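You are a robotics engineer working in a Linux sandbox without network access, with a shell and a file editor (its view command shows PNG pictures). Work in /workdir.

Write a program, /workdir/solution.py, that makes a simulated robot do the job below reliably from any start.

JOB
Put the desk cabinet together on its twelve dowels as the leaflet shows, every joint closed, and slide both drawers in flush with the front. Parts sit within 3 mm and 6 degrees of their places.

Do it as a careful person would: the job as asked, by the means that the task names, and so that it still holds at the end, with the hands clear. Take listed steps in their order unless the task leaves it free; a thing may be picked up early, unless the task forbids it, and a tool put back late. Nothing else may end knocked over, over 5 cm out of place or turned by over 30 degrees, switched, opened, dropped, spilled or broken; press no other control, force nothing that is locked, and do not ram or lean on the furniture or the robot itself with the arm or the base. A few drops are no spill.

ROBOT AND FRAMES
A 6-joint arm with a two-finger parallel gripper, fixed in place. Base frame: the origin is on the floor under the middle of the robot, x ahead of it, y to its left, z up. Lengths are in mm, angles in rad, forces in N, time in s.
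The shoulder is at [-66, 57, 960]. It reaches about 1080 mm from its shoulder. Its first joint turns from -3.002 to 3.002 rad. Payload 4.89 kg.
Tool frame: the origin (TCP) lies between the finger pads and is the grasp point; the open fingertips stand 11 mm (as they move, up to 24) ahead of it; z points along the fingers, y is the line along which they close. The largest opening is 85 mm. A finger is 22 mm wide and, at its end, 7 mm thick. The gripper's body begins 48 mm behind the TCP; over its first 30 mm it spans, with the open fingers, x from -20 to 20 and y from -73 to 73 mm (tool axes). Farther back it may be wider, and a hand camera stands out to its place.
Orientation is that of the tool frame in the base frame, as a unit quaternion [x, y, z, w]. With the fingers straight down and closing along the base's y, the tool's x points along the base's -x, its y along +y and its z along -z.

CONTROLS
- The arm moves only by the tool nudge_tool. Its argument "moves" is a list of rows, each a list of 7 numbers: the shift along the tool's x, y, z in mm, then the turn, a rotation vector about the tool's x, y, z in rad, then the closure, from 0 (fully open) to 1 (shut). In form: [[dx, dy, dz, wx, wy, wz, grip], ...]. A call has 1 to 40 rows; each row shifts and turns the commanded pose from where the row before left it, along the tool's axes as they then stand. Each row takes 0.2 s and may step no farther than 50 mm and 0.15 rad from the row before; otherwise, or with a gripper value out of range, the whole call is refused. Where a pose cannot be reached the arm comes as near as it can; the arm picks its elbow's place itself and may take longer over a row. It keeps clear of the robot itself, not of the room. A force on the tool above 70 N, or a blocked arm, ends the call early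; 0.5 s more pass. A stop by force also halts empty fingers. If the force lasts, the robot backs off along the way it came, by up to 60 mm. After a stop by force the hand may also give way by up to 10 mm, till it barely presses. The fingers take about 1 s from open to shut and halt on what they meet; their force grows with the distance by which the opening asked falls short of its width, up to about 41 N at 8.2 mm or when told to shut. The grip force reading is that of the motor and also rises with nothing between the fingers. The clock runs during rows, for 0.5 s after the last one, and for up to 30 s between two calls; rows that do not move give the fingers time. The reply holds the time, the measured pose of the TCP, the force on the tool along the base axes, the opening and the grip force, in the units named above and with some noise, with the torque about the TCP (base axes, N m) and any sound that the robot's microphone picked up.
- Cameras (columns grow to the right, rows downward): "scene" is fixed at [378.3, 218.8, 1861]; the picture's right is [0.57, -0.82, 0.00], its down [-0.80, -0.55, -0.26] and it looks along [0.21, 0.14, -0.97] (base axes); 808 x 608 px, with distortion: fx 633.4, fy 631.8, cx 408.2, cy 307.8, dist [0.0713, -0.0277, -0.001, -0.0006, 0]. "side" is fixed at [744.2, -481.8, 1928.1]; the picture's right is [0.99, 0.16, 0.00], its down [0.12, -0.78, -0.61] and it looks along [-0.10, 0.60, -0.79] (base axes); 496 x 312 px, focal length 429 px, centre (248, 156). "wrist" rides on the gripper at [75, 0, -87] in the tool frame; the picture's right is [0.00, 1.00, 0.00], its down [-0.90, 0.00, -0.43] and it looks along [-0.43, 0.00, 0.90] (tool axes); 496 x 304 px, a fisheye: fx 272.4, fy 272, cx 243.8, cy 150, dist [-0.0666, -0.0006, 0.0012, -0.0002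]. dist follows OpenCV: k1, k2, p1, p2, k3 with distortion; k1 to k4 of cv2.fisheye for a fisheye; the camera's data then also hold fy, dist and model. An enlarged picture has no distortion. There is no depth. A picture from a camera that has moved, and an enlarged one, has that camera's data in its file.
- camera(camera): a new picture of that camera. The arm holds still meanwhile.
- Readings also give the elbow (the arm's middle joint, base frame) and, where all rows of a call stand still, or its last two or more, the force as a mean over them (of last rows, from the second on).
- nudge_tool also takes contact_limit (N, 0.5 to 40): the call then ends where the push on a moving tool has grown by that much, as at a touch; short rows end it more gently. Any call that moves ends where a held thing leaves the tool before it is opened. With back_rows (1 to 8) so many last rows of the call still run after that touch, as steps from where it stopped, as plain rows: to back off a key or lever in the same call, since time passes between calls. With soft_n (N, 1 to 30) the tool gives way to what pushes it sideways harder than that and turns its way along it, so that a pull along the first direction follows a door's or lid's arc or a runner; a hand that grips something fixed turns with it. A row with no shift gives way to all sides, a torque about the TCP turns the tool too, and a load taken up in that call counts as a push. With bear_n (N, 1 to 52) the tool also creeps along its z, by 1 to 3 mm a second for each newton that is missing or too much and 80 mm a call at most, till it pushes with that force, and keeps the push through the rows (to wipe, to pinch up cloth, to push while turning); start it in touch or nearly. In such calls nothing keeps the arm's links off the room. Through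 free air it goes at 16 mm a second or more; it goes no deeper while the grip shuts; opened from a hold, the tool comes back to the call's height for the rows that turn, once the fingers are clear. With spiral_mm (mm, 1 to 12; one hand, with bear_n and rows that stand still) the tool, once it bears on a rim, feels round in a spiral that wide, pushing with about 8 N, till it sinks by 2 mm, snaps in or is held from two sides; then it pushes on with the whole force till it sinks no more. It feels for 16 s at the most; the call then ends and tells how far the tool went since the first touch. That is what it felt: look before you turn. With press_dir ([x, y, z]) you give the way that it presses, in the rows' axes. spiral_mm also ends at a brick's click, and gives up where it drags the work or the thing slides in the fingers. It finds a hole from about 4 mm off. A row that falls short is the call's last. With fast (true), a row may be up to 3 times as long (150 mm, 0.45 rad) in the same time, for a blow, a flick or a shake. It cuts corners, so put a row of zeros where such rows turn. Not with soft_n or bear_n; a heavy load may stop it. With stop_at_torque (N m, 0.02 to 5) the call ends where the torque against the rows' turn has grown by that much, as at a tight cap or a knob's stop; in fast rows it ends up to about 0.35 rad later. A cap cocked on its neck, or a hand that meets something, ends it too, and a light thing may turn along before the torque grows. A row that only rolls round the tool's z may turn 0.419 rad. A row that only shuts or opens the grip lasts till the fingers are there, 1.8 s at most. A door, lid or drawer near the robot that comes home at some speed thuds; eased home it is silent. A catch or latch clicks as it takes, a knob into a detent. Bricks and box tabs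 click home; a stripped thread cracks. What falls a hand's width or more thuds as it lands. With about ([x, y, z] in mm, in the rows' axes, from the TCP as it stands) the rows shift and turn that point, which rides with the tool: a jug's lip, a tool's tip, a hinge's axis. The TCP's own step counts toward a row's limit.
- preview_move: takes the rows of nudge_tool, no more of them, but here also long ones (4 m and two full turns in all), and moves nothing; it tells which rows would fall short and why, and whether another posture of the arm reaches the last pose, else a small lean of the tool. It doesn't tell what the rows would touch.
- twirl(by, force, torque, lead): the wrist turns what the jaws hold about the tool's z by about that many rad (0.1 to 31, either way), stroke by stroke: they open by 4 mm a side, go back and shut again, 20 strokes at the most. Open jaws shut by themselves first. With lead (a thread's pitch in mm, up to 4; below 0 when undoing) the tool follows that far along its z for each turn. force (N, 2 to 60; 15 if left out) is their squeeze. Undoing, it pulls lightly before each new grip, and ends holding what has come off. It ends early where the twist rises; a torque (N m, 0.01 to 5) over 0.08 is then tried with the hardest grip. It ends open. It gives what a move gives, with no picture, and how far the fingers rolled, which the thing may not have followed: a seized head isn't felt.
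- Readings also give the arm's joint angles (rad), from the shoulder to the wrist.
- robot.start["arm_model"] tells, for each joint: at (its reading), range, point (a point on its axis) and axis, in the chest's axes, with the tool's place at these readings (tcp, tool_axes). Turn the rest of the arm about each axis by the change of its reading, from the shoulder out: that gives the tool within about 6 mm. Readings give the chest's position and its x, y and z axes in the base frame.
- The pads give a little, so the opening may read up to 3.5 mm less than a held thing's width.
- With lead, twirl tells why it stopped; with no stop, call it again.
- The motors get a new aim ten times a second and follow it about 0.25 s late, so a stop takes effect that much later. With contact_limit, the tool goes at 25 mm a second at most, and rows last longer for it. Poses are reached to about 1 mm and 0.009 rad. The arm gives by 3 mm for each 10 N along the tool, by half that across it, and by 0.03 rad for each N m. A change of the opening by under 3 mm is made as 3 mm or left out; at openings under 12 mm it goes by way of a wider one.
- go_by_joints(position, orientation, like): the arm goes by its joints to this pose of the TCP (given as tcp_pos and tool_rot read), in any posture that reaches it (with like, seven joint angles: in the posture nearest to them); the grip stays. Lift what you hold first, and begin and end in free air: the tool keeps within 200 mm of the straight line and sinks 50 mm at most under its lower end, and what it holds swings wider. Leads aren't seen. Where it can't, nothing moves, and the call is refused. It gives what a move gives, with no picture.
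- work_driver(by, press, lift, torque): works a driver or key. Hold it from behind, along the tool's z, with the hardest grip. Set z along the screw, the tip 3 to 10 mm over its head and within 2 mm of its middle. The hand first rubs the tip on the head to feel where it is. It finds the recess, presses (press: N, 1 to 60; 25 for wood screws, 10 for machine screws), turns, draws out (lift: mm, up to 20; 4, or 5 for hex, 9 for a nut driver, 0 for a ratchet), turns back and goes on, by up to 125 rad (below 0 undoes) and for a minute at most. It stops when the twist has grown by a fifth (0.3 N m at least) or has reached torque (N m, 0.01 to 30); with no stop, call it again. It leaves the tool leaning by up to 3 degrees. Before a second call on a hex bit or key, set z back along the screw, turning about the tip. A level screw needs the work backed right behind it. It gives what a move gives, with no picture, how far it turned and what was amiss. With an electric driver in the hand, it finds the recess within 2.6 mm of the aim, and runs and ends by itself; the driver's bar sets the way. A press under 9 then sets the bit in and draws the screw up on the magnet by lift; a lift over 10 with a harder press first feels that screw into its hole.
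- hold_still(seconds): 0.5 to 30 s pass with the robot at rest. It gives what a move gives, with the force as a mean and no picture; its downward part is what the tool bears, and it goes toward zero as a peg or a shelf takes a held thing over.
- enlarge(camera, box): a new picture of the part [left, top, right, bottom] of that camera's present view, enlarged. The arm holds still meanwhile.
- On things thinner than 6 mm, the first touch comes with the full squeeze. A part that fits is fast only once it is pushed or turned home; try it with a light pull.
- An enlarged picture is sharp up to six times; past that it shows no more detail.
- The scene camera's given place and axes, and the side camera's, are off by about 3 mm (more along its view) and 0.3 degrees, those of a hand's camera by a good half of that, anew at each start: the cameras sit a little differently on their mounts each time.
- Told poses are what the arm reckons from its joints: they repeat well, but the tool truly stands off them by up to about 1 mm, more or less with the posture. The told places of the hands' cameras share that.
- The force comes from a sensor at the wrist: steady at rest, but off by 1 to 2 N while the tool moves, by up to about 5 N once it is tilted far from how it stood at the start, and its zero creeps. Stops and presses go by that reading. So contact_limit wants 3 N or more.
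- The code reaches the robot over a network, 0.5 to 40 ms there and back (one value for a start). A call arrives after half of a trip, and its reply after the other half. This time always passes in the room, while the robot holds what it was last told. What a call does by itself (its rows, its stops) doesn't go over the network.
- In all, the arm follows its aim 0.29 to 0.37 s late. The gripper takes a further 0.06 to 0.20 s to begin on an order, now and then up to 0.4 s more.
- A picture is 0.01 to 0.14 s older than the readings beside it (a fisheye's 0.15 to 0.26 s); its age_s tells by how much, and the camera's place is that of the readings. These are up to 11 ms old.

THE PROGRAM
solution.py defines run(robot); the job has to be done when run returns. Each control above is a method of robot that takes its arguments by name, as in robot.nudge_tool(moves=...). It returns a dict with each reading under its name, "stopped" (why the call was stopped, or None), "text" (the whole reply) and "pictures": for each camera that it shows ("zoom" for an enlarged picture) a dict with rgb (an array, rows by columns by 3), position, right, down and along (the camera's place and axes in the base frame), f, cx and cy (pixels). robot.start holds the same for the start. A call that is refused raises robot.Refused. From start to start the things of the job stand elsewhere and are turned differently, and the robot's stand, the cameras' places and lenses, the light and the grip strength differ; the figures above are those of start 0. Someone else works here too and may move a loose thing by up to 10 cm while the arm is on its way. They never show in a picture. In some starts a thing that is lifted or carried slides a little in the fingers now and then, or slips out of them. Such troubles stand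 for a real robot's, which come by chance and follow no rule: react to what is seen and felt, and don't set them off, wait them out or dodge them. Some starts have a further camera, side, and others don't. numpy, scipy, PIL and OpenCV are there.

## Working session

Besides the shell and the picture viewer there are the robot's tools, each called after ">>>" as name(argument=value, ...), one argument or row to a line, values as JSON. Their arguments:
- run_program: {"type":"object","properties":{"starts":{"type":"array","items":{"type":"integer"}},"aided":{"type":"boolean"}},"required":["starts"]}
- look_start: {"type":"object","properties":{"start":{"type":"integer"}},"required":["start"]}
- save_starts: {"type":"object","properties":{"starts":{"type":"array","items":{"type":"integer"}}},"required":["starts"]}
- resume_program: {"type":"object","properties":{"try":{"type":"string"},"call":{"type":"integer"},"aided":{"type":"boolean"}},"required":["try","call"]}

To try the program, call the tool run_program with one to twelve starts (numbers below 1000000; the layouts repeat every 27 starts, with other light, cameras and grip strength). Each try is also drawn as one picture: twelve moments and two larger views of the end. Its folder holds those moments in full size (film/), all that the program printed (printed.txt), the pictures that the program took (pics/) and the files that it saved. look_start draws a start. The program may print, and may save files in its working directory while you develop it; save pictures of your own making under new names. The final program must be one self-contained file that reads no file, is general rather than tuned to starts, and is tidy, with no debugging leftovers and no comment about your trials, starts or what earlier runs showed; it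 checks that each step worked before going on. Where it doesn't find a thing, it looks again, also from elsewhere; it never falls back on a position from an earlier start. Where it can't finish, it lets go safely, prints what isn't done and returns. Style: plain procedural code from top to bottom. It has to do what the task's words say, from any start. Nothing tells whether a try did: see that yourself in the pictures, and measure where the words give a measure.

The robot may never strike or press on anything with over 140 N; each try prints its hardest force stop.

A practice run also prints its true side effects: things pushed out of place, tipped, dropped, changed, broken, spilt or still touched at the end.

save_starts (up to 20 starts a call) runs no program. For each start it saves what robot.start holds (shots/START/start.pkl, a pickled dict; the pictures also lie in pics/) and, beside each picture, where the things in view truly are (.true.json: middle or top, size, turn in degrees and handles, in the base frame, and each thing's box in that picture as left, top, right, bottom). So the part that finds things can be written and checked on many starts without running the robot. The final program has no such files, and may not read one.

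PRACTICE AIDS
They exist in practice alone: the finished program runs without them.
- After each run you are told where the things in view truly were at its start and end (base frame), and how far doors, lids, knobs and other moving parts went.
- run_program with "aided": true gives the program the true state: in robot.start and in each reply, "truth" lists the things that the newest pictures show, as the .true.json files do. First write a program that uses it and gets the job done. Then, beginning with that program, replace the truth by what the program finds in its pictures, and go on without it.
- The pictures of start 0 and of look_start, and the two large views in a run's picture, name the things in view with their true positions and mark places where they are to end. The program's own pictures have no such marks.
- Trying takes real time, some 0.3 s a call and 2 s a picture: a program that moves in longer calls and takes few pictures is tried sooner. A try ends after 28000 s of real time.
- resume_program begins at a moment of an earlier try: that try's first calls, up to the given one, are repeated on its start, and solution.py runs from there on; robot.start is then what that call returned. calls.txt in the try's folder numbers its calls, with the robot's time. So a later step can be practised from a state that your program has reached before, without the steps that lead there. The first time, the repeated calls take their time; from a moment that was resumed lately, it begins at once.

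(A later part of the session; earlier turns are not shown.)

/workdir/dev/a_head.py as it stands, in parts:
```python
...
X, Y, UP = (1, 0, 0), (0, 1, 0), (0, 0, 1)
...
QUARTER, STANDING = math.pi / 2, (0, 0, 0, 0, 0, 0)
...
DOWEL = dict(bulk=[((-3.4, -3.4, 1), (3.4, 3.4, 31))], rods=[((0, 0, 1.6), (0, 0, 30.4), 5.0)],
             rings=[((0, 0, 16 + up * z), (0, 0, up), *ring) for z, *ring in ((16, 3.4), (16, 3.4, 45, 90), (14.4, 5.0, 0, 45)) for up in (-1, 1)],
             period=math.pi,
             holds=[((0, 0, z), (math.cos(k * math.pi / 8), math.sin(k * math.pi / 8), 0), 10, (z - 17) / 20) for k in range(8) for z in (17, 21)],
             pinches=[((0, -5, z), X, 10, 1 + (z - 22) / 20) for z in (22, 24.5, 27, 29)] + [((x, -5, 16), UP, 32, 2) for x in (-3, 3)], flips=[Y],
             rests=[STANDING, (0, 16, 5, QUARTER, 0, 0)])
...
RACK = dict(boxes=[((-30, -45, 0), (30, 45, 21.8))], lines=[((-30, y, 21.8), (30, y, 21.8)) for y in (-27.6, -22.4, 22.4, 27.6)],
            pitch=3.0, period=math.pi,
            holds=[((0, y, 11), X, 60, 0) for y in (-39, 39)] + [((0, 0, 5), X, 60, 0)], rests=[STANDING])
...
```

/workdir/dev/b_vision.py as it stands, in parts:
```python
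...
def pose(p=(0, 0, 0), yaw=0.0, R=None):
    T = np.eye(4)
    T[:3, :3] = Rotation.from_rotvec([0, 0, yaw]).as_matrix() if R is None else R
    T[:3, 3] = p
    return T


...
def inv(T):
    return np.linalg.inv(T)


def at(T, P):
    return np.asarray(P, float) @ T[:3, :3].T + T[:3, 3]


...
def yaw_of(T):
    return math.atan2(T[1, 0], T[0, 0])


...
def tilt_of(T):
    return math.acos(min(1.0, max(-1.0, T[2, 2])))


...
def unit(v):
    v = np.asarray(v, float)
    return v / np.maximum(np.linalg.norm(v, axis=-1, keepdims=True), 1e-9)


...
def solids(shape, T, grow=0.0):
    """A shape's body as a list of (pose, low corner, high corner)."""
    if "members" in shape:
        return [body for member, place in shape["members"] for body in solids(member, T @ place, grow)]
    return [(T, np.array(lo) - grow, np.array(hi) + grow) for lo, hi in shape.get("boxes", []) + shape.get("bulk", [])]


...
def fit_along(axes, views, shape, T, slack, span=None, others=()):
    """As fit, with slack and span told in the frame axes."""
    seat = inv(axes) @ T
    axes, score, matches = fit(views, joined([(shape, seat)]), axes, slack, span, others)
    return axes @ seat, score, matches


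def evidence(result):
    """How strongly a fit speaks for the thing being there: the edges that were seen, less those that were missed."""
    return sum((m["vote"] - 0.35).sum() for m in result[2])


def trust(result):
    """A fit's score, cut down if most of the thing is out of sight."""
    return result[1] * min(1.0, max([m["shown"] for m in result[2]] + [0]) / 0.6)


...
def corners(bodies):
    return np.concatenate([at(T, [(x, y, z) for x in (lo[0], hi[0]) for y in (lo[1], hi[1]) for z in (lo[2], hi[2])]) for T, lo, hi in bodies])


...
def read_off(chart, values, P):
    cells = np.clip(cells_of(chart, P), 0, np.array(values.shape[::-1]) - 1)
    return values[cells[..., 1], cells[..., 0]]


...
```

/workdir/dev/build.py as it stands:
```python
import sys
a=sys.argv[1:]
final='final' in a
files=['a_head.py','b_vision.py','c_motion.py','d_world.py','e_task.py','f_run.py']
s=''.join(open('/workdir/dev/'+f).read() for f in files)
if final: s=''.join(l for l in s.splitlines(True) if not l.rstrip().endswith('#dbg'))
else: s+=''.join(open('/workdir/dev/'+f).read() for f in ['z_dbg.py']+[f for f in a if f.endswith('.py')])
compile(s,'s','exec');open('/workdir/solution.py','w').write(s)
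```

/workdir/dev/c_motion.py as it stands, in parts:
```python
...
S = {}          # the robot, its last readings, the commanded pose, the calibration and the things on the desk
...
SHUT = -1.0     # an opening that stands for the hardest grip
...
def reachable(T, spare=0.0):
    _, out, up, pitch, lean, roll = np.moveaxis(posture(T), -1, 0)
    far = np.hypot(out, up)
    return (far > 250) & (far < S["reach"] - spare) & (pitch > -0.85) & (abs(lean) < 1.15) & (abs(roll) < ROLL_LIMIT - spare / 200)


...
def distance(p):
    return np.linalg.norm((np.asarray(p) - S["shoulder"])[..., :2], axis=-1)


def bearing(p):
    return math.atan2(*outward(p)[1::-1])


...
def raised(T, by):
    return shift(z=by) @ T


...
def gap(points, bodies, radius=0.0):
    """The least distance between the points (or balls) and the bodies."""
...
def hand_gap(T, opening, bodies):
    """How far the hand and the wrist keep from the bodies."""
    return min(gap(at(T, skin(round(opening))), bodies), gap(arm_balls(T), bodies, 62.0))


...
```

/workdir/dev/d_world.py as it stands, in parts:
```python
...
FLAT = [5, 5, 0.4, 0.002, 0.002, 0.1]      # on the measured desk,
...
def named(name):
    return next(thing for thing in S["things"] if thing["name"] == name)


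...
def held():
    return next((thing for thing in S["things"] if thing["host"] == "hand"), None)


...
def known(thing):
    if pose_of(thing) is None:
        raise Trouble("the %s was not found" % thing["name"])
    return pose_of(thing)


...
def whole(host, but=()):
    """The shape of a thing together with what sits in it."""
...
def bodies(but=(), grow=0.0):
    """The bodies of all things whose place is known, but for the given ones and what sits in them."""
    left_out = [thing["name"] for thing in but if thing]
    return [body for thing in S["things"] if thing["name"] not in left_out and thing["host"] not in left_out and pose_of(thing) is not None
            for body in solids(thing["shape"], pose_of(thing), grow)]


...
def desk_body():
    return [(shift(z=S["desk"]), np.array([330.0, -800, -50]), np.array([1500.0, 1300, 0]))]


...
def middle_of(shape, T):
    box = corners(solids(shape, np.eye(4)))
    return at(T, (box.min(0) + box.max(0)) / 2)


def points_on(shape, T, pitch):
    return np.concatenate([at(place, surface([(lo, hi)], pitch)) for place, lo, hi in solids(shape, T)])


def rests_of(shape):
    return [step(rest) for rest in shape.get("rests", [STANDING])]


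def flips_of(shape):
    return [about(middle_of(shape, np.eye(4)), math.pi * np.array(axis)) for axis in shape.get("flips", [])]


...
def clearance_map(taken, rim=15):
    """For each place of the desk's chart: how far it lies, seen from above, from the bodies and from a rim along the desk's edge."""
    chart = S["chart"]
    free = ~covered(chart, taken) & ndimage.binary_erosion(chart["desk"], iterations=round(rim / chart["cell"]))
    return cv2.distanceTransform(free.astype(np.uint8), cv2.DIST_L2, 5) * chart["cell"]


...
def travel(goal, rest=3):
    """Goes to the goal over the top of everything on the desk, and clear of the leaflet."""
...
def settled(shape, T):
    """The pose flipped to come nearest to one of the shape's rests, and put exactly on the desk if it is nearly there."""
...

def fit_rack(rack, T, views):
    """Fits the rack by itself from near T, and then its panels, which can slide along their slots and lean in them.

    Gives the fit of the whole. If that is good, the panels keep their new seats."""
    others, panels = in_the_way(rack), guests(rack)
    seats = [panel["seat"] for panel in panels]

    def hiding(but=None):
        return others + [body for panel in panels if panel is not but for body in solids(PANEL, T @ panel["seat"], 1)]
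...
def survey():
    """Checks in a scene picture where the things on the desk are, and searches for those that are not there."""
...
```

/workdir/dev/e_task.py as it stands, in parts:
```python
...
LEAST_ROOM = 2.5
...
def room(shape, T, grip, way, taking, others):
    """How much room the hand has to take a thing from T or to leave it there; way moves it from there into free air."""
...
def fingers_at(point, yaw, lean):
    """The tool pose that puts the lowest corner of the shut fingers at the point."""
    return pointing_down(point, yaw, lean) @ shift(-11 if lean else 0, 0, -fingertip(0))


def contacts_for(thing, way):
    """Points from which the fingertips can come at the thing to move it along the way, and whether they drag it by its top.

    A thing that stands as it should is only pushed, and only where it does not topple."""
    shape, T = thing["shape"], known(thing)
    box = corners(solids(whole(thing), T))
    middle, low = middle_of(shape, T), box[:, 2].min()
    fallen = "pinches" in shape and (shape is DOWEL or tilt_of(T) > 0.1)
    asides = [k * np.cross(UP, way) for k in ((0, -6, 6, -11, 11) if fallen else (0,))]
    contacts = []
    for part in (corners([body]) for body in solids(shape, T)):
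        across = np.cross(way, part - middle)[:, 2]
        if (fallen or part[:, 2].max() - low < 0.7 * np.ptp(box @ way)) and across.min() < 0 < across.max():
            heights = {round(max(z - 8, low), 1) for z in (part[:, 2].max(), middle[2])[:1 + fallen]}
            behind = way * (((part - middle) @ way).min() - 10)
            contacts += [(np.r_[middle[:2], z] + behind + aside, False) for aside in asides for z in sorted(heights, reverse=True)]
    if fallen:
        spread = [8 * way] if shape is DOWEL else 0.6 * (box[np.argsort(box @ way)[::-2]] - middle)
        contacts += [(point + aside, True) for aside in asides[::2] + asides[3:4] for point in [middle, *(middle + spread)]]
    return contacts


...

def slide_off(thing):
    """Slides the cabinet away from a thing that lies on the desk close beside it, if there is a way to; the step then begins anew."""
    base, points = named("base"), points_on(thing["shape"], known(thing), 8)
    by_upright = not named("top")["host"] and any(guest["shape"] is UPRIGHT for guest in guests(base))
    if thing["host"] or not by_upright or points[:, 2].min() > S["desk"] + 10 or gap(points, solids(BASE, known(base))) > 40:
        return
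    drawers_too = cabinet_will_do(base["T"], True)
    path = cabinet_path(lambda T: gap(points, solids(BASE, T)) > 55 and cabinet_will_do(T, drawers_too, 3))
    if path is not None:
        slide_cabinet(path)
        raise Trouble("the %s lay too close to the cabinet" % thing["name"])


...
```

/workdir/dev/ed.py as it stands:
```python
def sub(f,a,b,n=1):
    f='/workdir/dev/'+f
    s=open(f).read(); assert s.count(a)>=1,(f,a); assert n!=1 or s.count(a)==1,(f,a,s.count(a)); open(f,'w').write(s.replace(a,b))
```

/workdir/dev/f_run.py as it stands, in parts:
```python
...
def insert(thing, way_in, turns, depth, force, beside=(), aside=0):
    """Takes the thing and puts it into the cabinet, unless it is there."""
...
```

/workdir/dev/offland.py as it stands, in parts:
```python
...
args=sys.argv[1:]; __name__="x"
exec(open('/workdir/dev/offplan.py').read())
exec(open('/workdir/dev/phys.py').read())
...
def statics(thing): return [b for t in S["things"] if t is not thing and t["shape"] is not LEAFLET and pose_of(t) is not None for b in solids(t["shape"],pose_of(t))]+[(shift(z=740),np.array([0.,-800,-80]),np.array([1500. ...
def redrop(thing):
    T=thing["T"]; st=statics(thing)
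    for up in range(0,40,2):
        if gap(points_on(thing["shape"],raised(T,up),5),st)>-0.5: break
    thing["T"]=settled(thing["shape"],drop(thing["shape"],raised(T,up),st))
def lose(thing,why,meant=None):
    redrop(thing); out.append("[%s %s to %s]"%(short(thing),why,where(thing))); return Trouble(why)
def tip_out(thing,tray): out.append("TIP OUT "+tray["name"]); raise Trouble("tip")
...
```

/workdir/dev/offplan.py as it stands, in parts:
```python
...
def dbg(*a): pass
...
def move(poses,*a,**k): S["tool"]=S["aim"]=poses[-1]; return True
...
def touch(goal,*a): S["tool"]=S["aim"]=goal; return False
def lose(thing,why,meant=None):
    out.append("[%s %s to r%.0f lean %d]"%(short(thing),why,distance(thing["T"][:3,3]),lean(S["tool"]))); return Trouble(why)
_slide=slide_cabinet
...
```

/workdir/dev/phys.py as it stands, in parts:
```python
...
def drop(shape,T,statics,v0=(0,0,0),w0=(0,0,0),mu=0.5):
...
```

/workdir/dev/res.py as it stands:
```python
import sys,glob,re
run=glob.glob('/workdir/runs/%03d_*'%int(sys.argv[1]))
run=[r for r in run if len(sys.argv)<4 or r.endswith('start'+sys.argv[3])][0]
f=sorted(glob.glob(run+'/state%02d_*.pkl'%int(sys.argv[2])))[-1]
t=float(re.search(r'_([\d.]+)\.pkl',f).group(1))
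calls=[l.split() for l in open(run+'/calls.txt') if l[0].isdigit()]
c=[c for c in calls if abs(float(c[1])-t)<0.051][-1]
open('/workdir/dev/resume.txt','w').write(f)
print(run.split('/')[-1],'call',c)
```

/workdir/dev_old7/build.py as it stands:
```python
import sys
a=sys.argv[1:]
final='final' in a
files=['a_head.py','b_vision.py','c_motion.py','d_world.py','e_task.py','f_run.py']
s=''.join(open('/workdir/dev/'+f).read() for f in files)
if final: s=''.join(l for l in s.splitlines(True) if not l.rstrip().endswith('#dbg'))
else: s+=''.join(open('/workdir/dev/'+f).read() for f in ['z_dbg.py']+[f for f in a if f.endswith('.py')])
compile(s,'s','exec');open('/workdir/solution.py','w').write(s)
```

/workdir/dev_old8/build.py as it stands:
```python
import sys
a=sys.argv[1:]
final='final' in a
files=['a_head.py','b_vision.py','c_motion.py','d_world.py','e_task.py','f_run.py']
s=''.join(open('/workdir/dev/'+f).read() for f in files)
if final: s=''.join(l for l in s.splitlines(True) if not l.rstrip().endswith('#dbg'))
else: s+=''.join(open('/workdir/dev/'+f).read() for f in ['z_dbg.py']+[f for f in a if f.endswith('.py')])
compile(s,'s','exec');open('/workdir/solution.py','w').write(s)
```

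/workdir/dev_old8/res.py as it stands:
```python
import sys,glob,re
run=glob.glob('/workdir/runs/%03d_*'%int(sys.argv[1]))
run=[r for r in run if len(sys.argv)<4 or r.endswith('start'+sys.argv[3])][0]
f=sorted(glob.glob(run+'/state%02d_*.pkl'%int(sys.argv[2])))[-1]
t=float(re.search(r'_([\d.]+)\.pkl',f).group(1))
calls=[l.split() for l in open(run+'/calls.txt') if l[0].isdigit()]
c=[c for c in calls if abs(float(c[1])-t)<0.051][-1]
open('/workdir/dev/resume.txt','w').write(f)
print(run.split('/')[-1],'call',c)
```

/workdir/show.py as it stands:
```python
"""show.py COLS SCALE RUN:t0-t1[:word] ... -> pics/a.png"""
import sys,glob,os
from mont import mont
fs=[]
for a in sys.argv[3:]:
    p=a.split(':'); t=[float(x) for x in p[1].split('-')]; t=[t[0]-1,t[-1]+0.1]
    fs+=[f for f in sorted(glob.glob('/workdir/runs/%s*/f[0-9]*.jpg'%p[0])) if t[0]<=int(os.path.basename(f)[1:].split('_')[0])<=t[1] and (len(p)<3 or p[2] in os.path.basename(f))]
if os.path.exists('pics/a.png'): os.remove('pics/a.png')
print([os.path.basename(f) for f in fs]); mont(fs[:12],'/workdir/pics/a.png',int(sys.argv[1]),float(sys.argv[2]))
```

```bash
cd /workdir; awk -F'[][]' '$2>=690 && $2<=1020' runs/031_start32/log.txt | grep -v "guess" | cut -c1-170 | head -70
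```

```text
[690]   look dowel block [0.2 0.2 0.2] -1 0.77
[690]   look dowel block [0.2 0.2 0.2] -1 0.77
[690]   look dowel block [0.2 0.2 0.2] -1 0.77
[690]   seat dowel 7 [-0.1 -0.3  0.1] [ 0.7  0.  -0. ] 0.7
[695]   gripped 10.0 [-0.2  0.  -0.3]
[696] !!!! TEST drop dowel 7 at [579.  416.5 880.3]
[703]      mv {} p [579.1 416.7 880.7] F [ 0.2  0.9 -0.3] M [-0.17, 0.04, 0.0] w 0.0 heard: thud
[703] !!!! upper dowel: the dowel 7 slipped in the fingers
[714]   check leaflet [-0.6 -0.1  0.9] 0.99
[714]   check top [0.  0.2 3.8] 0.86
[714]   check base [-0.1  0.9  4.2] 0.81
[714]   check drawer 1 [-0.9  0.1 -0.4] 0.9
[714]   check drawer 2 [-1.3  0.3 -1.2] 0.89
[714]   check dowel block [0.  1.3 3.2] 0.86
[714]   check rack [0.7 1.1 0.1] 0.93
[728]     inspected dowel 7 [436.7 497.7 746.8] [-17.9  36.   91.5] 0.57 0.41 [9, 13, 14, 15, 14, 14, -4, -6]
[739]     inspected dowel 7 [526.8 471.5 750. ] [63.8 33.9 69.1] 0.58 0.58 [7, 12, 9, 12, 6, 8]
[749]     inspected dowel 7 [296.1 533.6 736.5] [  3.8 -74.4  66.7] 0.37 0.37 [4, 4, 2, 2]
[768]     inspected dowel 7 [531.2 469.4 750. ] [75.9 10.8 64.1] 0.57 0.3 [11, 11, 11, 10]
[778]     inspected dowel 7 [338.6 491.4 736.3] [  1.9 100.   -1.2] 0.45 0.45 [3, 3, 6, 6, 16, 16]
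[789]     inspected dowel 7 [404.3 426.  736. ] [-23.9  90.4 -35.4] 0.44 0.44 [11, 11, 10, 10, 13, 13]
[833]     inspected dowel 7 [844.7 -16.9 737.7] [-11.9  22.8  96.6] 0.31 0.31 [-16, -16, -7, -7, -5, -5, -6, -6]
[849]     inspected dowel 7 [1019.9  349.3  758.2] [17.2 90.9 37.9] 0.4 0.4 [5, 5, 5, 5, 8, 8, 7, 7]
[860]     inspected dowel 7 [490.3 439.4 747.6] [44.8 15.  88.1] 0.56 0.41 [12, 9, 4, 14, 9, 6, 10, 12]
[870]     inspected dowel 7 [698.9 326.4 819.1] [ 10.6 -79.8  59.4] 0.32 0.31 [-3]
[971]     inspected dowel 7 [799.2  -8.  757.2] [ 4.2 97.7 21. ] 0.29 0.29 [-15, -15, -15, -15, -9, -9, -14, -14]
[982]     inspected dowel 7 [873.7 -46.6 731.7] [ -2.4 100.   -1. ] 0.43 0.43 [10, 10, -8, -8, 10, 10, -7, -7]
[994]     inspected dowel 7 [1134.9 -143.7  743.2] [17.7 98.4  3. ] 0.52 0.52 [23, 23, 7, 7, 26, 26, 26, 26]
[1010]     inspected dowel 7 [1031.4  364.7  772.9] [36.7 93.  -1.1] 0.45 0.45 [2, 2, 11, 11, 9, 3, 3, 11]
[1019]   check leaflet [-0.6 -0.1  0.9] 0.99
[1019]   check top [0.  0.1 3.9] 0.86
[1019]   check base [-0.1  0.9  4.2] 0.81
[1019]   check drawer 1 [-0.7  0.2 -0.8] 0.9
[1019]   check drawer 2 [-1.3  0.3 -1.3] 0.89
[1019]   check dowel block [-0.   1.4  3.4] 0.86
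[1019]   check rack [0.6 1.1 0.1] 0.93
[1019]   check dowel 7 [2.1 3.6 0.1] 0.77
[1019] !!!! upper dowel: no way was found to take the dowel 7
```

```bash
cd /workdir; awk -F'[][]' '$2>=780 && $2<=1345' runs/031_start33/log.txt | grep -v -E "guess|check|press|seat |base alone" | cut -c1-170 | head -120
```

```text
[784]      mv {} p [570.6 346.9 880. ] F [0.6 0.5 0.4] M [-0.04, 0.06, -0.01] w 0.0 heard: thud
[784] !!!! upper dowel: the dowel 6 slipped in the fingers
[812]     inspected dowel 6 [585.5 370.9 746. ] [-76.3  64.1   8.2] 0.96 0.96 [45, 45, 45, 45, 43, 43, 43, 43]
[818] slide cabinet [ 15. 150.   0.] -85.94366926962348 18
[818] pick upright 1 lean 0 room 8.0 [-22.    0.   58.9]  
[834]   look base [-0.  -0.2 -0.1] 0 0.9
[834]   look base [-0.  -0.2 -0.1] 0 0.9
[838]   gripped 18.0 [ 0.5 -0.3 -0.1]
[861]   look base [ 0.7 -0.8  0.1] 36 0.87
[861]   look base [ 0.7 -0.8  0.1] 36 0.87
[865] !!!! upper dowel: the dowel 6 lay too close to the cabinet
[878] move dowel 6 from [580.8 355.7 744.7] to [590.9 288.3 745.1] [0. 1. 0.] None
[878] pick dowel 6 lean 11 room 2.6 [-9.8 19.7 16. ]  pinch
[886]   look dowel 6 [ 0.2 -0.1 -0.6] 2 0.95
[890]   gripped 32.5 [0.7 0.5 0.8]
[896]   in hand dowel 6 [-0.1  0.5  0.7] [  5.7 -10.6  -5.9] 0.86
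[896]   in hand dowel 6 [-0.   0.5  0.6] [  5.8 -53.5  -6.7] 0.91
[901] pick dowel 6 lean 50 room 3.0 [ 0.  18.8 35.8]  pinch
[911]   look dowel 6 [0.3 0.4 0.2] -19 0.4
[911]   look dowel 6 [0.1 0.2 0.1] -69 0.94
[915]   gripped 9.9 [ 1.  -0.1  0.6]
[923]   in hand dowel 6 [-0.   0.4 -0.1] [-2.7 -1.9 -0.9] 0.93
[923]   look base [-0.5  0.2 -0.2] -1 0.78
[923]   look base [-0.5  0.2 -0.2] -1 0.78
[923]   look base [-0.5  0.2 -0.2] -1 0.78
[927]   lowered 8.7 [ 0.4 -0.5]
[950]   touch 9.77
[956] === step 15 upper dowel (-108.0, 40.0, True) real 1257 cpu 74
[956] pick dowel 5 lean 0 room 5.6 [ 0.  0. 41.]  
[961]   look dowel block [0.2 0.1 0.5] 0 0.81
[961]   look dowel block [0.2 0.1 0.5] 0 0.81
[966]   gripped 9.9 [0.  0.5 0.3]
[967] !!!! TEST drop dowel 5 at [649.6 597.7 889.2]
[974]      mv {} p [649.1 597.4 888.8] F [0.4 0.6 0.4] M [-0.04, 0.05, -0.02] w 0.0 heard: thud
[974] !!!! upper dowel: the dowel 5 slipped in the fingers
[1000]     inspected dowel 5 [653.1 591.1 777.1] [ -0.1  -0.5 100. ] 0.76 0.76 [-8, -13, -2, -9, -1, -10, 41, 41]
[1006] shove dowel 5 [  19.7 -148.7    0. ] lean 0 drag
[1062]     inspected dowel 5 [656.4 570.3 766.2] [30.2 95.3 -0.3] 0.83 0.83 [53, 53, 4, 4, 53, 53, 53, 53]
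[1062] shove dowel 5 [  -1.5 -150.    -0. ] lean 0 drag
[1116]     inspected dowel 5 [653.6 567.2 765.9] [17.6 98.4  0.5] 0.78 0.78 [47, 27, 27, 40, 47, 47, 47, 47]
[1116] move dowel 5 from [645.6 581.1 765.9] to [532.  633.9 745.1] [0. 1. 0.] None
[1116] pick dowel 5 lean 10 room 2.8 [ 0.  20.5 22.3]  pinch
[1124]   look dowel 5 [ 0.1 -0.  -0. ] -2 0.88
[1124]   look dowel 5 [ 0.1 -0.  -0. ] -2 0.88
[1128]   gripped 9.9 [0.3 0.2 0.1]
[1133]   in hand dowel 5 [-0.   0.4 -0.4] [ -0.6 -12.2  -0.1] 0.97
[1138] pick dowel 5 lean 40 room 3.1 [ 0.  20.4 36. ]  pinch
[1144]   look dowel 5 [0.4 0.4 0. ] -3 0.95
[1149]   gripped 9.6 [ 0.5 -0.1  0.4]
[1157]   in hand dowel 5 [-0.1  0.5 -0.3] [ -2.5 -12.5  -1.1] 0.92
[1157]   look base [-0.6 -0.5 -0.1] 1 0.8
[1157]   look base [-0.6 -0.5 -0.1] 1 0.8
[1157]   look base [-0.6 -0.5 -0.1] 1 0.8
[1161]   lowered 8.2 [-0.1 -0.3]
[1185]   touch 10.37
[1192] === step 16 upper dowel (0.0, -40.0, True) real 1562 cpu 120
[1192] pick dowel 4 lean 0 room 5.6 [ 0.  0. 41.]  
[1198]   look dowel block [-0.1  0.   0.6] -1 0.81
[1198]   look dowel block [-0.1  0.   0.6] -1 0.81
[1203]   gripped 9.9 [0.4 0.5 0.2]
[1204] !!!! TEST drop dowel 4 at [776.1 538.9 889.8]
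[1212]      mv {} p [776.4 538.6 890.3] F [ 0.1  0.6 -0.3] M [-0.07, -0.01, -0.01] w 0.0 heard: thud
[1212] !!!! upper dowel: the dowel 4 slipped in the fingers
[1216]      mv {'contact_limit': 15} p [771.8 543.6 913.1] F [ 0.4  0.7 -0.6] M [-0.09, 0.02, -0.03] w 0.0 out of reach, approached as far as the arm can: row 6 (row 6: j
[1239]     inspected dowel 4 [778.9 533.6 777.4] [ -0.2   0.1 100. ] 0.76 0.76 [-9, -10, -6, 10, 64, 63, 63, 64]
[1246] shove dowel 4 [ -93.6 -117.2   -0. ] lean 0 drag
[1300]     inspected dowel 4 [764.6 517.6 766.5] [12.1 99.3  1.2] 0.78 0.78 [22, 64, 26, 26, 26, 9, 64]
[1300] shove dowel 4 [ -76.1 -129.3   -0. ] lean 0 drag
[1342]     inspected dowel 4 [744.  486.3 764. ] [-28.3  93.3  22.4] 0.71 0.71 [22, 17, 33, 34, 31, 15]
[1342] !!!! upper dowel: no way was found to take the dowel 4
```

```bash
cd /workdir; grep -n "settled" dev/*.py | cut -c1-150; sed -n '/^def fit_along/,/^def desk_map/p' dev/b_vision.py | head -120
```

```text
dev/d_world.py:257:def settled(shape, T):
dev/d_world.py:333:    return trust(best), settled(thing["shape"], best[0])
dev/offland.py:12:    thing["T"]=settled(thing["shape"],drop(thing["shape"],raised(T,up),st))
dev/offland.py:25:    thing=named(c["name"]); thing.update(host=None,T=settled(thing["shape"],c["T"])); return thing
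def fit_along(axes, views, shape, T, slack, span=None, others=()):
    """As fit, with slack and span told in the frame axes."""
    seat = inv(axes) @ T
    axes, score, matches = fit(views, joined([(shape, seat)]), axes, slack, span, others)
    return axes @ seat, score, matches


def evidence(result):
    """How strongly a fit speaks for the thing being there: the edges that were seen, less those that were missed."""
    return sum((m["vote"] - 0.35).sum() for m in result[2])


def trust(result):
    """A fit's score, cut down if most of the thing is out of sight."""
    return result[1] * min(1.0, max([m["shown"] for m in result[2]] + [0]) / 0.6)


# ---------------------------------------------------------------- searching a picture of the desk
# A chart is a grid of places on the desk, into which a picture is redrawn as if seen from above.

def chart_of(view, height, low, high, cell, eye=(0.3, 0.2, 3000.0)):
    x, y = np.meshgrid(np.arange(low[0], high[0], cell), np.arange(low[1], high[1], cell))
    return dict(view=view, x=x, y=y, height=height, cell=cell, eye=np.array(eye), layers={})


def from_above(chart, z):
    """The picture redrawn for things at this height over the desk, and where it has something to tell."""
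    view = chart["view"]
    uv = project(view, np.stack([chart["x"], chart["y"], np.full_like(chart["x"], chart["height"] + z)], -1)).astype(np.float32)
    inside = (uv > 5).all(2) & (uv < np.array(view["img"].shape[1::-1]) - 6).all(2)
    if "fresh" in view:
        inside &= cv2.erode(cv2.remap(view["fresh"], uv[..., 0], uv[..., 1], cv2.INTER_LINEAR), np.ones((2, 2), np.uint8)) > 0.9
    return cv2.remap(view["img"], uv[..., 0], uv[..., 1], cv2.INTER_LINEAR, borderMode=cv2.BORDER_REPLICATE), inside


def desk_map(view, height):
```

```bash
cd /workdir; cat dev/cases.py; python3 show.py 3 0.6 031_start33:1335-1343:inspect 031_start33:1055-1063:inspect 031_start33:1295-1301:inspect 2>&1 | tail -3
```

```text
"""Offline access to recorded pictures with the program's state."""
import glob, sys, copy
exec(compile(open('/workdir/solution.py').read(),'/workdir/solution.py','exec'))
sys.path.insert(0,'/workdir')
from mont import mont
S["reply"]=dict(time_s=0)
def cases(run):
    f=open(glob.glob('/workdir/runs/%s*/cases.pkl'%run)[0],'rb')
    while True:
        try: yield pickle.load(f)
        except EOFError: return
def enter(c):
    global wrist_view, scene_view
    S.update(copy.deepcopy(c["state"])); S["reply"]=dict(time_s=c["t"])
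    for t in S["things"]: t["shape"]=SHAPES[t["shape"]]
    rgb=cv2.imdecode(c["view"]["rgb"],1)
    view=dict(c["view"],rgb=rgb,img=np.log(rgb.astype(np.float32)+20))
    wrist_view=scene_view=lambda *a: view
    return view
SHOWN=[]
def dbg_fit(name,view,items,others=()):
    im=cv2.resize(view["rgb"],None,fx=1.5,fy=1.5,interpolation=cv2.INTER_CUBIC)
    for shape,T in items:
        p=edge_profiles(view,shape,T,others,2)
        if p:
            w,v=nearest_edge(p,offsets(p,T),1.2)
            for q,x in zip(p["uv"],v): cv2.circle(im,tuple(int(a) for a in np.round(((q+0.5)*1.5-0.5)*8)),9,(0,255,0) if x>0.4 else (255,0,0),-1,cv2.LINE_AA,3)
    cv2.putText(im,"%s t=%.0f"%(name,S["reply"]["time_s"]),(5,22),0,0.7,(255,255,0),2)
    SHOWN.append(im)
learn_arm(pickle.load(open("/workdir/shots/1/start.pkl","rb")))
['f1342_088_inspect_dowel_4.jpg', 'f1342_089_inspect_dowel_4.jpg', 'f1062_069_inspect_dowel_5.jpg', 'f1062_070_inspect_dowel_5.jpg', 'f1299_085_inspect_dowel_4.jpg', 'f1299_086_inspect_dowel_4.jpg']
```

View /workdir/pics/a.png

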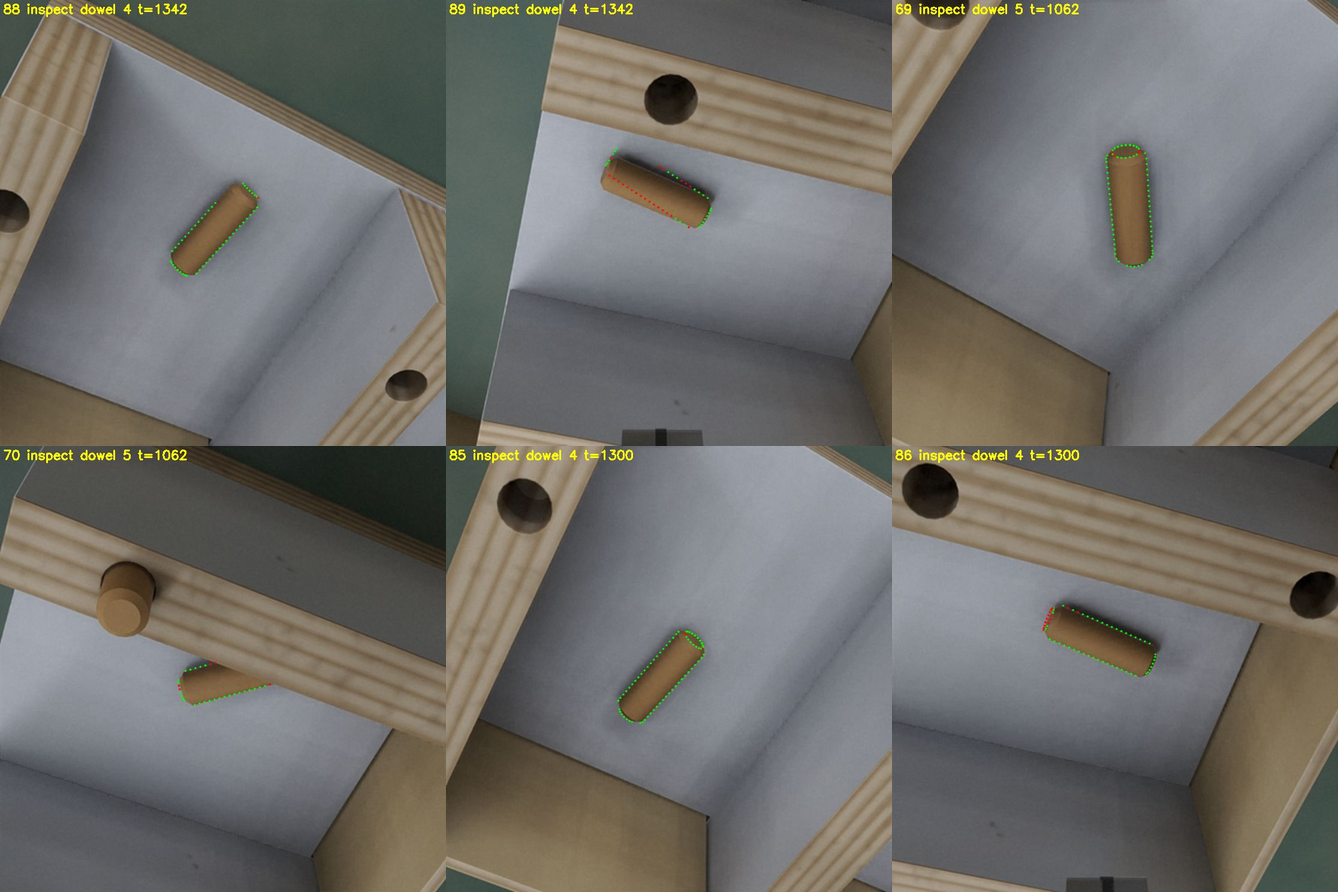

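```bash
cd /workdir; cat > /tmp/e7.py <<'EOF'
import sys; sys.path.insert(0,'/workdir/dev')
from ed import sub
f='/workdir/dev/d_world.py'
s=open(f).read()
a=s.index('def settled(shape, T):'); b=s.index('def fit_rack(')
new='''def right_way_up(shape, T):
    """The same pose of the shape, flipped to come nearest to one of its rests."""
    T = min((T @ flip for flip in [np.eye(4)] + flips_of(shape)), key=lambda T: min(tilt_of(T @ inv(rest)) for rest in rests_of(shape)))
    x = unit(np.cross(UP, T[:3, 2]) + [1e-6, 0, 0])
    return pose(T[:3, 3], R=np.stack([x, np.cross(T[:3, 2], x), T[:3, 2]], 1)) if shape is DOWEL else T


def levelled(thing, T):
    """The pose near T in which the thing lies exactly in one of its rests, on whatever is beneath it."""
    shape = thing["shape"]
    middle, floor = middle_of(shape, T), S["desk"]
    for body in bodies([thing, held()]):
        top = corners([body])[:, 2].max()
        if floor < top < middle[2] + 1 and gap(np.r_[middle[:2], top - 1][None], [body]) < 0:
            floor = top
    rest = min(rests_of(shape), key=lambda rest: tilt_of(T @ inv(rest)))
    return pose(np.r_[middle[:2], floor], yaw_of(T @ inv(rest))) @ pose(-middle_of(shape, rest) * [1, 1, 0]) @ rest


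'''
open(f,'w').write(s[:a]+new+s[b:])
sub('d_world.py','''    return trust(best), settled(thing["shape"], best[0])
''','''    T = right_way_up(thing["shape"], best[0])
    level, box = levelled(thing, T), corners(solids(shape, np.eye(4)))
    flat = fit_along(pose(level[:3, 3]), views, shape, level, FLAT, (3, 3, 0, 0, 0, 0.08), others)
    dbg("    level", middle_of(shape, flat[0]), round(flat[1], 2), round(trust(flat), 2), round(evidence(flat)), round(np.abs(at(level, box) - at(T, box)).max(), 1)) #dbg
    if evidence(flat) > 0.85 * evidence(best) > 0:
        return max(trust(flat), trust(best)), levelled(thing, flat[0])
    return trust(best), level if np.abs(at(level, box) - at(T, box)).max() < 2.2 else T
''')
f='/workdir/dev/e_task.py'
s=open(f).read()
a=s.index('def contacts_for(thing, way):'); b=s.index('def slide_off(')
new='''def contacts_for(thing, way, drag):
    """Points from which the fingertips can come at the thing, to push it along the way or to drag it by its top.

    A thing that stands as it should is only pushed, and only where it does not topple."""
    shape, T = thing["shape"], known(thing)
    box = corners(solids(whole(thing), T))
    middle, low = middle_of(shape, T), box[:, 2].min()
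    fallen = "pinches" in shape and (shape is DOWEL or tilt_of(T) > 0.1)
    points = []
    if drag and fallen:
        points += [middle, *(middle + ([8 * way] if shape is DOWEL else 0.6 * (box[np.argsort(box @ way)[::-2]] - middle)))]
    for part in [] if drag else [corners([body]) for body in solids(shape, T)]:
        across = np.cross(way, part - middle)[:, 2]
        if (fallen or part[:, 2].max() - low < 0.7 * np.ptp(box @ way)) and across.min() < 0 < across.max():
            heights = {round(max(z - 8, low), 1) for z in (part[:, 2].max(), middle[2])[:1 + fallen]}
            points += [np.r_[middle[:2], z] + way * (((part - middle) @ way).min() - 10) for z in sorted(heights, reverse=True)]
    return [point + aside * np.cross(UP, way) for aside in (0, -6, 6, -11, 11)[:5 if fallen else 1] for point in points]


def shove_starts(thing, way, drag):
    """The tool poses from which the shut fingers can move the thing along the way, the handiest first."""
    own, others = solids(whole(thing), known(thing)), bodies([thing])
    yaws = [bearing(known(thing)[:3, 3]) + turn for turn in sorted(np.arange(-5, 7) * math.pi / 6, key=abs)]
    yaws += [yaw_of(known(named("base"))) + k * QUARTER for k in range(4)]
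    inward = -np.array(UP) if drag else way
    for point, lean, yaw in itertools.product(contacts_for(thing, way, drag), (0, 0.3, 0.6, 0.9), yaws):
        tools = np.array([fingers_at(point - back * inward, yaw, lean) for back in range(0, 30, 4)])
        tool = next((tool for tool in tools[reachable(tools, 4)] if hand_gap(tool, 0, own) > 4), None)
        if tool is not None and hand_gap(pose(14 * inward) @ tool, 0, own) < 0 and hand_gap(raised(tool, 5), 0, others) > LEAST_ROOM:
            yield tool


def shove(thing):
    """Pushes, hooks or drags a thing that no grip fits to where it is nearer or has more room. Tells whether there is a way to."""
    now, others = known(thing), bodies([thing])
    points = points_on(whole(thing), now, 8)
    clearance = clearance_map(others)

    def drawback(by):
        return max(0, distance(points.mean(0) + by) - 800) + 1.5 * max(0, 70 - read_off(S["chart"], clearance, points + by).min())

    def helps(way, far):
        return drawback(way * far) < drawback(0) - 8 and all(gap(points + k * way + [0, 0, 2], others) > -1 for k in range(10, far + 10, 10))

    def has_room(tool, by, drag):
        path = [raised(tool, up) for up in (40, 20)] + [pose(k * by) @ raised(tool, -5 if drag else 5) for k in np.linspace(0, 1, 7)]
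        return reachable(np.array(path), 4).all() and all(hand_gap(T, 0, others + desk_body()) > LEAST_ROOM for T in path)

    axes = list(now[:3, :3].T)
    if "pinches" in thing["shape"]:
        axes += [(known(named("base")) @ pose(yaw=k * math.pi / 6))[:3, 0] for k in range(6)]
    ways = [sign * unit(axis * [1, 1, 0]) for axis in axes if abs(axis[2]) < 0.5 for sign in (-1, 1)]
    strokes = [stroke for stroke in itertools.product(ways, (35,) if thing["shape"] is RACK else (35, 70, 110, 150)) if helps(*stroke)]
    strokes.sort(key=lambda stroke: drawback(stroke[0] * stroke[1]) + 0.1 * stroke[1])
    for drag, (way, far) in itertools.product((False, True), strokes):
        tool = next((tool for tool in shove_starts(thing, way, drag) if has_room(tool, (far + 8) * way, drag)), None)
        if tool is not None:
            dbg("shove", thing["name"], way * far, "lean %.0f" % math.degrees(math.pi - tilt_of(tool)), "drag" * drag) #dbg
            thing.setdefault("home", now)
            S["grip"] = SHUT
            travel(raised(tool, 40))
            if touch(raised(tool, -14 if drag else -2), 4, 3):
                move([raised(S["aim"], -3 if drag else 1.5)])
            touch(pose((far + 8) * way) @ S["aim"], 10, 5)
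            move([pose(-6 * way) @ raised(S["aim"], 5 * drag), pose(-6 * way) @ raised(S["aim"], 40)], 10)
            lose(thing, "was shoved")
            thing["trail"] = thing["trail"] + far / 2 * way
            survey()
            return True
    return False


'''
open(f,'w').write(s[:a]+new+s[b:])
sub('offland.py','thing["T"]=settled(thing["shape"],drop(thing["shape"],raised(T,up),st))','thing["T"]=settled(thing,drop(thing["shape"],raised(T,up),st))')
sub('offland.py','thing.update(host=None,T=settled(thing["shape"],c["T"]))','thing.update(host=None); thing["T"]=settled(thing,c["T"])')
sub('offland.py','def redrop(thing):\n    T=thing["T"];','''def settled(thing,T):
    T=right_way_up(thing["shape"],T); level=levelled(thing,T); box=corners(solids(thing["shape"],np.eye(4)))
    return level if np.abs(at(level,box)-at(T,box)).max()<2.2 else T
def redrop(thing):
    T=thing["T"];''')
sub('offland.py','''    redrop(thing); out''','''    g=sys._getframe(1).f_locals; thing["T"]=pose(g["far"]*g["way"])@thing["T"]; thing["trail"]=np.zeros((1,3))
    redrop(thing); out''')
sub('offplan.py','''    out.append("[%s %s to r''','''    g=sys._getframe(1).f_locals; thing["T"]=pose(g["far"]*g["way"])@thing["T"]; thing["trail"]=np.zeros((1,3))
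    out.append("[%s %s to r''')
EOF
python3 /tmp/e7.py; python3 dev/build.py; (python3 dev/offland.py PANEL 5 14 29 39 61 82 > /tmp/u.txt 2>&1 & python3 dev/offplan.py 1 0 1 2 3 4 5 6 7 8 9 10 11 12 13 > /tmp/d.txt 2>&1; wait); cat /tmp/u.txt; cut -c1-400 /tmp/d.txt
```

```text
5 start 0 step 12 rest2 tilt33 z20 r804 ['drawer 1'] | [p1 was shoved to rest2 tilt0 z2 r753 []] p1(30p r5) -> rack lean 60; p1(60 r8) -> base lean 30; [16s] 16s
14 start 1 step 12 rest2 tilt19 z13 r949 ['rack'] | [p1 was shoved to rest2 tilt0 z2 r822 []] rack(0 r8)| p1(50p r5) -> rack lean 40; p1(60 r8) -> base lean 30; 3s
29 start 3 step 12 rest2 tilt0 z2 r814 [] | (0 r8)| [p1 was shoved to rest2 tilt0 z2 r798 []] p1(50p r5) -> rack lean 40; p1(50 r8) -> base lean 40; [15s] 15s
39 start 4 step 12 rest2 tilt0 z23 r815 ['base'] | base']] [p1 was shoved to rest2 tilt0 z2 r631 []] p1(50p r5) -> rack lean 40; p1(50 r8) -> base lean 40; [11s] 11s
61 start 7 step 12 rest2 tilt33 z20 r844 ['drawer 2'] | 20 r8)| [p1 was shoved to rest2 tilt0 z2 r828 []] p1(50p r3) -> rack lean 40; p1(60 r8) -> base lean 30; [15s] 15s
82 start 10 step 11 rest2 tilt0 z2 r716 [] | [p2 was shoved to rest2 tilt0 z2 r608 []] p2(40p r5) -> rack lean 50; p2(60 r4) -> base lean 30; [7s] p1(0 r8) 7s
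bad 0 of 6
0 14s d12(10 r4) -> base lean 10; d6(10 r4) -> base lean 10; u3(0 r8) u3(0 r8) SLIDE [-45. -60.] 0 n7; u2(0 r8) u1(20 r8) -> base lean 20; p2(0 r8) p1(0 r8) top(10 r7) -> base lean 10; drawer 1(0 r3) drawer 2(10 r8) -> desk r866 rest0 lean 10; drawer 2(0 r3) [6s]
1 11s u1(0 r8) u2(0 r8) u3(0 r8) p2(0 r8) p1(10 r8) -> base lean 10; top(0 r8) drawer 1(20 r8) -> desk r864 rest0 lean 20; drawer 1(0 r3) [4s] drawer 2(0 r3)
2 8s u2(0 r8) u3(0 r8) u1(40 r8) -> base lean 40; p2(0 r8) p1(0 r8) top(0 r8) drawer 1(0 r3) drawer 2(40 r8) -> desk r861 rest0 lean 40; drawer 2(0 r3)
3 9s u2(0 r8) u3(0 r8) u1(0 r8) p2(10 r8) -> base lean 10; p1(10 r8) -> base lean 10; top(0 r8) drawer 1(0 r3) drawer 2(20 r8) -> desk r879 rest0 lean 20; drawer 2(0 r3)
4 14s u1(0 r8) u3(0 r8) u2(10 r8) -> base lean 10; p2(0 r8) p1(0 r8) top(0 r8) drawer 1(0 r6) -> desk r869 rest0 lean 0; drawer 1(10 r3) [8s] drawer 2(0 r3)
5 11s u1(0 r8) u2(0 r8) u3(0 r8) u1(0 r8) SLIDE [-105.  -75.] 0 n10; p2(0 r8) p1(10 r8) -> base lean 10; top(0 r8) drawer 1(10 r3) drawer 2(20 r7) -> desk r868 rest0 lean 20; drawer 2(0 r3)
6 15s d12(10 r3) -> base lean 10; u1(0 r8) u2(0 r8) u3(0 r8) u1(0 r8) SLIDE [ -60. -135.] -78 n14; p2(0 r8) p1(0 r8) top(10 r7) -> base lean 10; drawer 1(30 r6) -> desk r871 rest0 lean 30; drawer 1(10 r3) [6s] drawer 2(0 r3)
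7 9s d6(10 r4) -> base lean 10; u1(0 r8) u2(0 r8) u3(10 r8) -> base lean 10; p2(10 r8) -> base lean 10; p1(10 r8) -> base lean 10; d1(10 r4) -> base lean 10; top(0 r8) drawer 1(30 r7) -> desk r809 rest0 lean 30; drawer 1(0 r3) drawer 2(10 r3)
8 12s u3(0 r8) u2(0 r8) u1(0 r8) p2(0 r8) p1(0 r8) top(0 r8) drawer 1(10 r8) -> desk r864 rest0 lean 10; drawer 1(10 r3) [7s] drawer 2(0 r3)
9 9s u1(0 r8) u3(0 r8) u2(10 r8) -> base lean 10; u1(0 r8) SLIDE [-30.   0.] 0 n5; p2(0 r8) p1(0 r8) top(30 r7) -> base lean 30; drawer 1(10 r8) -> desk r757 rest0 lean 10; drawer 1(0 r3) drawer 2(0 r3)
10 9s u3(0 r8) u1(0 r8) u2(0 r8) u3(0 r8) SLIDE [-30. -60.] 28 n7; p2(0 r8) p1(0 r8) top(0 r8) drawer 1(30 r8) -> desk r690 rest0 lean 30; drawer 1(0 r3) drawer 2(0 r3)
11 10s u1(0 r8) u2(0 r8) u3(0 r8) p2(0 r8) p1(0 r8) top(0 r8) drawer 2(0 r8) -> desk r707 rest0 lean 0; drawer 1(20 r8) -> desk r862 rest0 lean 20; drawer 1(0 r3) [4s] drawer 2(0 r3)
12 9s u3(0 r8) u1(0 r8) u2(0 r8) u3(0 r8) SLIDE [-15.   0.] -7 n4; p2(10 r8) -> base lean 10; p1(40 r8) -> base lean 40; top(0 r8) drawer 1(0 r3) drawer 2(30 r7) -> desk r860 rest0 lean 30; drawer 2(0 r3)
13 10s u3(0 r8) u1(0 r8) u2(0 r8) p2(20 r7) -> base lean 20; p1(40 r3) -> base lean 40; top(0 r8) drawer 1(30 r8) -> desk r840 rest0 lean 30; drawer 1(0 r3) drawer 2(0 r3)
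```

```bash
cd /workdir; python3 dev/build.py t_at.py; python3 dev/res.py 31 16 33
```

```text
031_start33 call ['566', '1192.4', 's', 'nudge_tool']
```

>>> resume_program(
  try="031_start33",
  call=566,
  aided=true,
)

```text
start 33: the program ran to its end; ended at 2469 s after 564 calls; force stops 0; side effects: none; picture: runs/032_start33/film.png
truly, at the start (base frame, mm): cabinet base middle [758.0, 506.0, 750.0], turned 130.0 degrees; beech dowel middle [453.0, 454.0, 762.0], turned -35.0 degrees; beech dowel middle [486.0, 432.0, 762.0], turned -35.0 degrees; beech dowel middle [519.0, 409.0, 762.0], turned -35.0 degrees; beech dowel middle [551.0, 386.0, 762.0], turned -35.0 degrees; beech dowel middle [476.0, 487.0, 762.0], turned -35.0 degrees; beech dowel middle [508.0, 465.0, 762.0], turned -35.0 degrees; beech dowel middle [541.0, 442.0, 762.0], turned -35.0 degrees; beech dowel middle [574.0, 419.0, 762.0], turned -35.0 degrees; beech dowel middle [498.0, 520.0, 762.0], turned -35.0 degrees; beech dowel middle [531.0, 497.0, 762.0], turned -35.0 degrees; beech dowel middle [564.0, 475.0, 762.0], turned -35.0 degrees; beech dowel middle [597.0, 452.0, 762.0], turned -35.0 degrees; cabinet upright middle [685.0, 351.0, 770.0], turned -124.0 degrees; cabinet upright middle [677.0, 234.0, 770.0], turned 27.0 degrees; cabinet upright middle [819.0, 219.0, 770.0], turned -162.0 degrees
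truly, at the end (base frame, mm): cabinet base middle [701.0, 511.0, 750.0], turned -43.0 degrees; cabinet upright middle [621.0, 584.0, 791.0], turned 138.0 degrees; cabinet upright middle [701.0, 512.0, 791.0], turned 137.0 degrees; cabinet upright middle [781.0, 438.0, 791.0], turned 137.0 degrees; thin back panel middle [700.0, 589.0, 786.0], turned -43.0 degrees; yellow drawer middle [647.0, 533.0, 790.0], turned -43.0 degrees; thin back panel middle [780.0, 516.0, 786.0], turned -43.0 degrees; teal drawer middle [727.0, 460.0, 790.0], turned -42.0 degrees; cabinet top middle [701.0, 511.0, 843.0], turned -43.0 degrees
[1204] TEST drop dowel 4 at [776.7 539.3 889.9]
[1212] upper dowel: the dowel 4 slipped in the fingers
[1518] upper dowel: the dowel 4 was not gripped, the fingers closed to 0.0 mm
[1604] TEST drop dowel 3 at [827.5 469.9 889.8]
[1612] upper dowel: the dowel 3 slipped in the fingers
[1749] TEST drop dowel 2 at [729.9 526.5 889.2]
[1756] upper dowel: the dowel 2 slipped in the fingers
[1822] TEST drop dowel 1 at [786.7 580.  889.7]
[1829] upper dowel: the dowel 1 slipped in the fingers
[2138] upper dowel: the dowel 1 lay too close to the cabinet
[2468] The cabinet is together and both drawers are in.
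[2468] TRUE beech dowel 12 ['24', '77']
[2468] TRUE cabinet base (-0 0 10 y-0 t0)
[2468] TRUE cabinet upright (-108 -1 51 y1 t0) (-1 1 51 y-0 t180) (108 1 51 y-0 t0)
```

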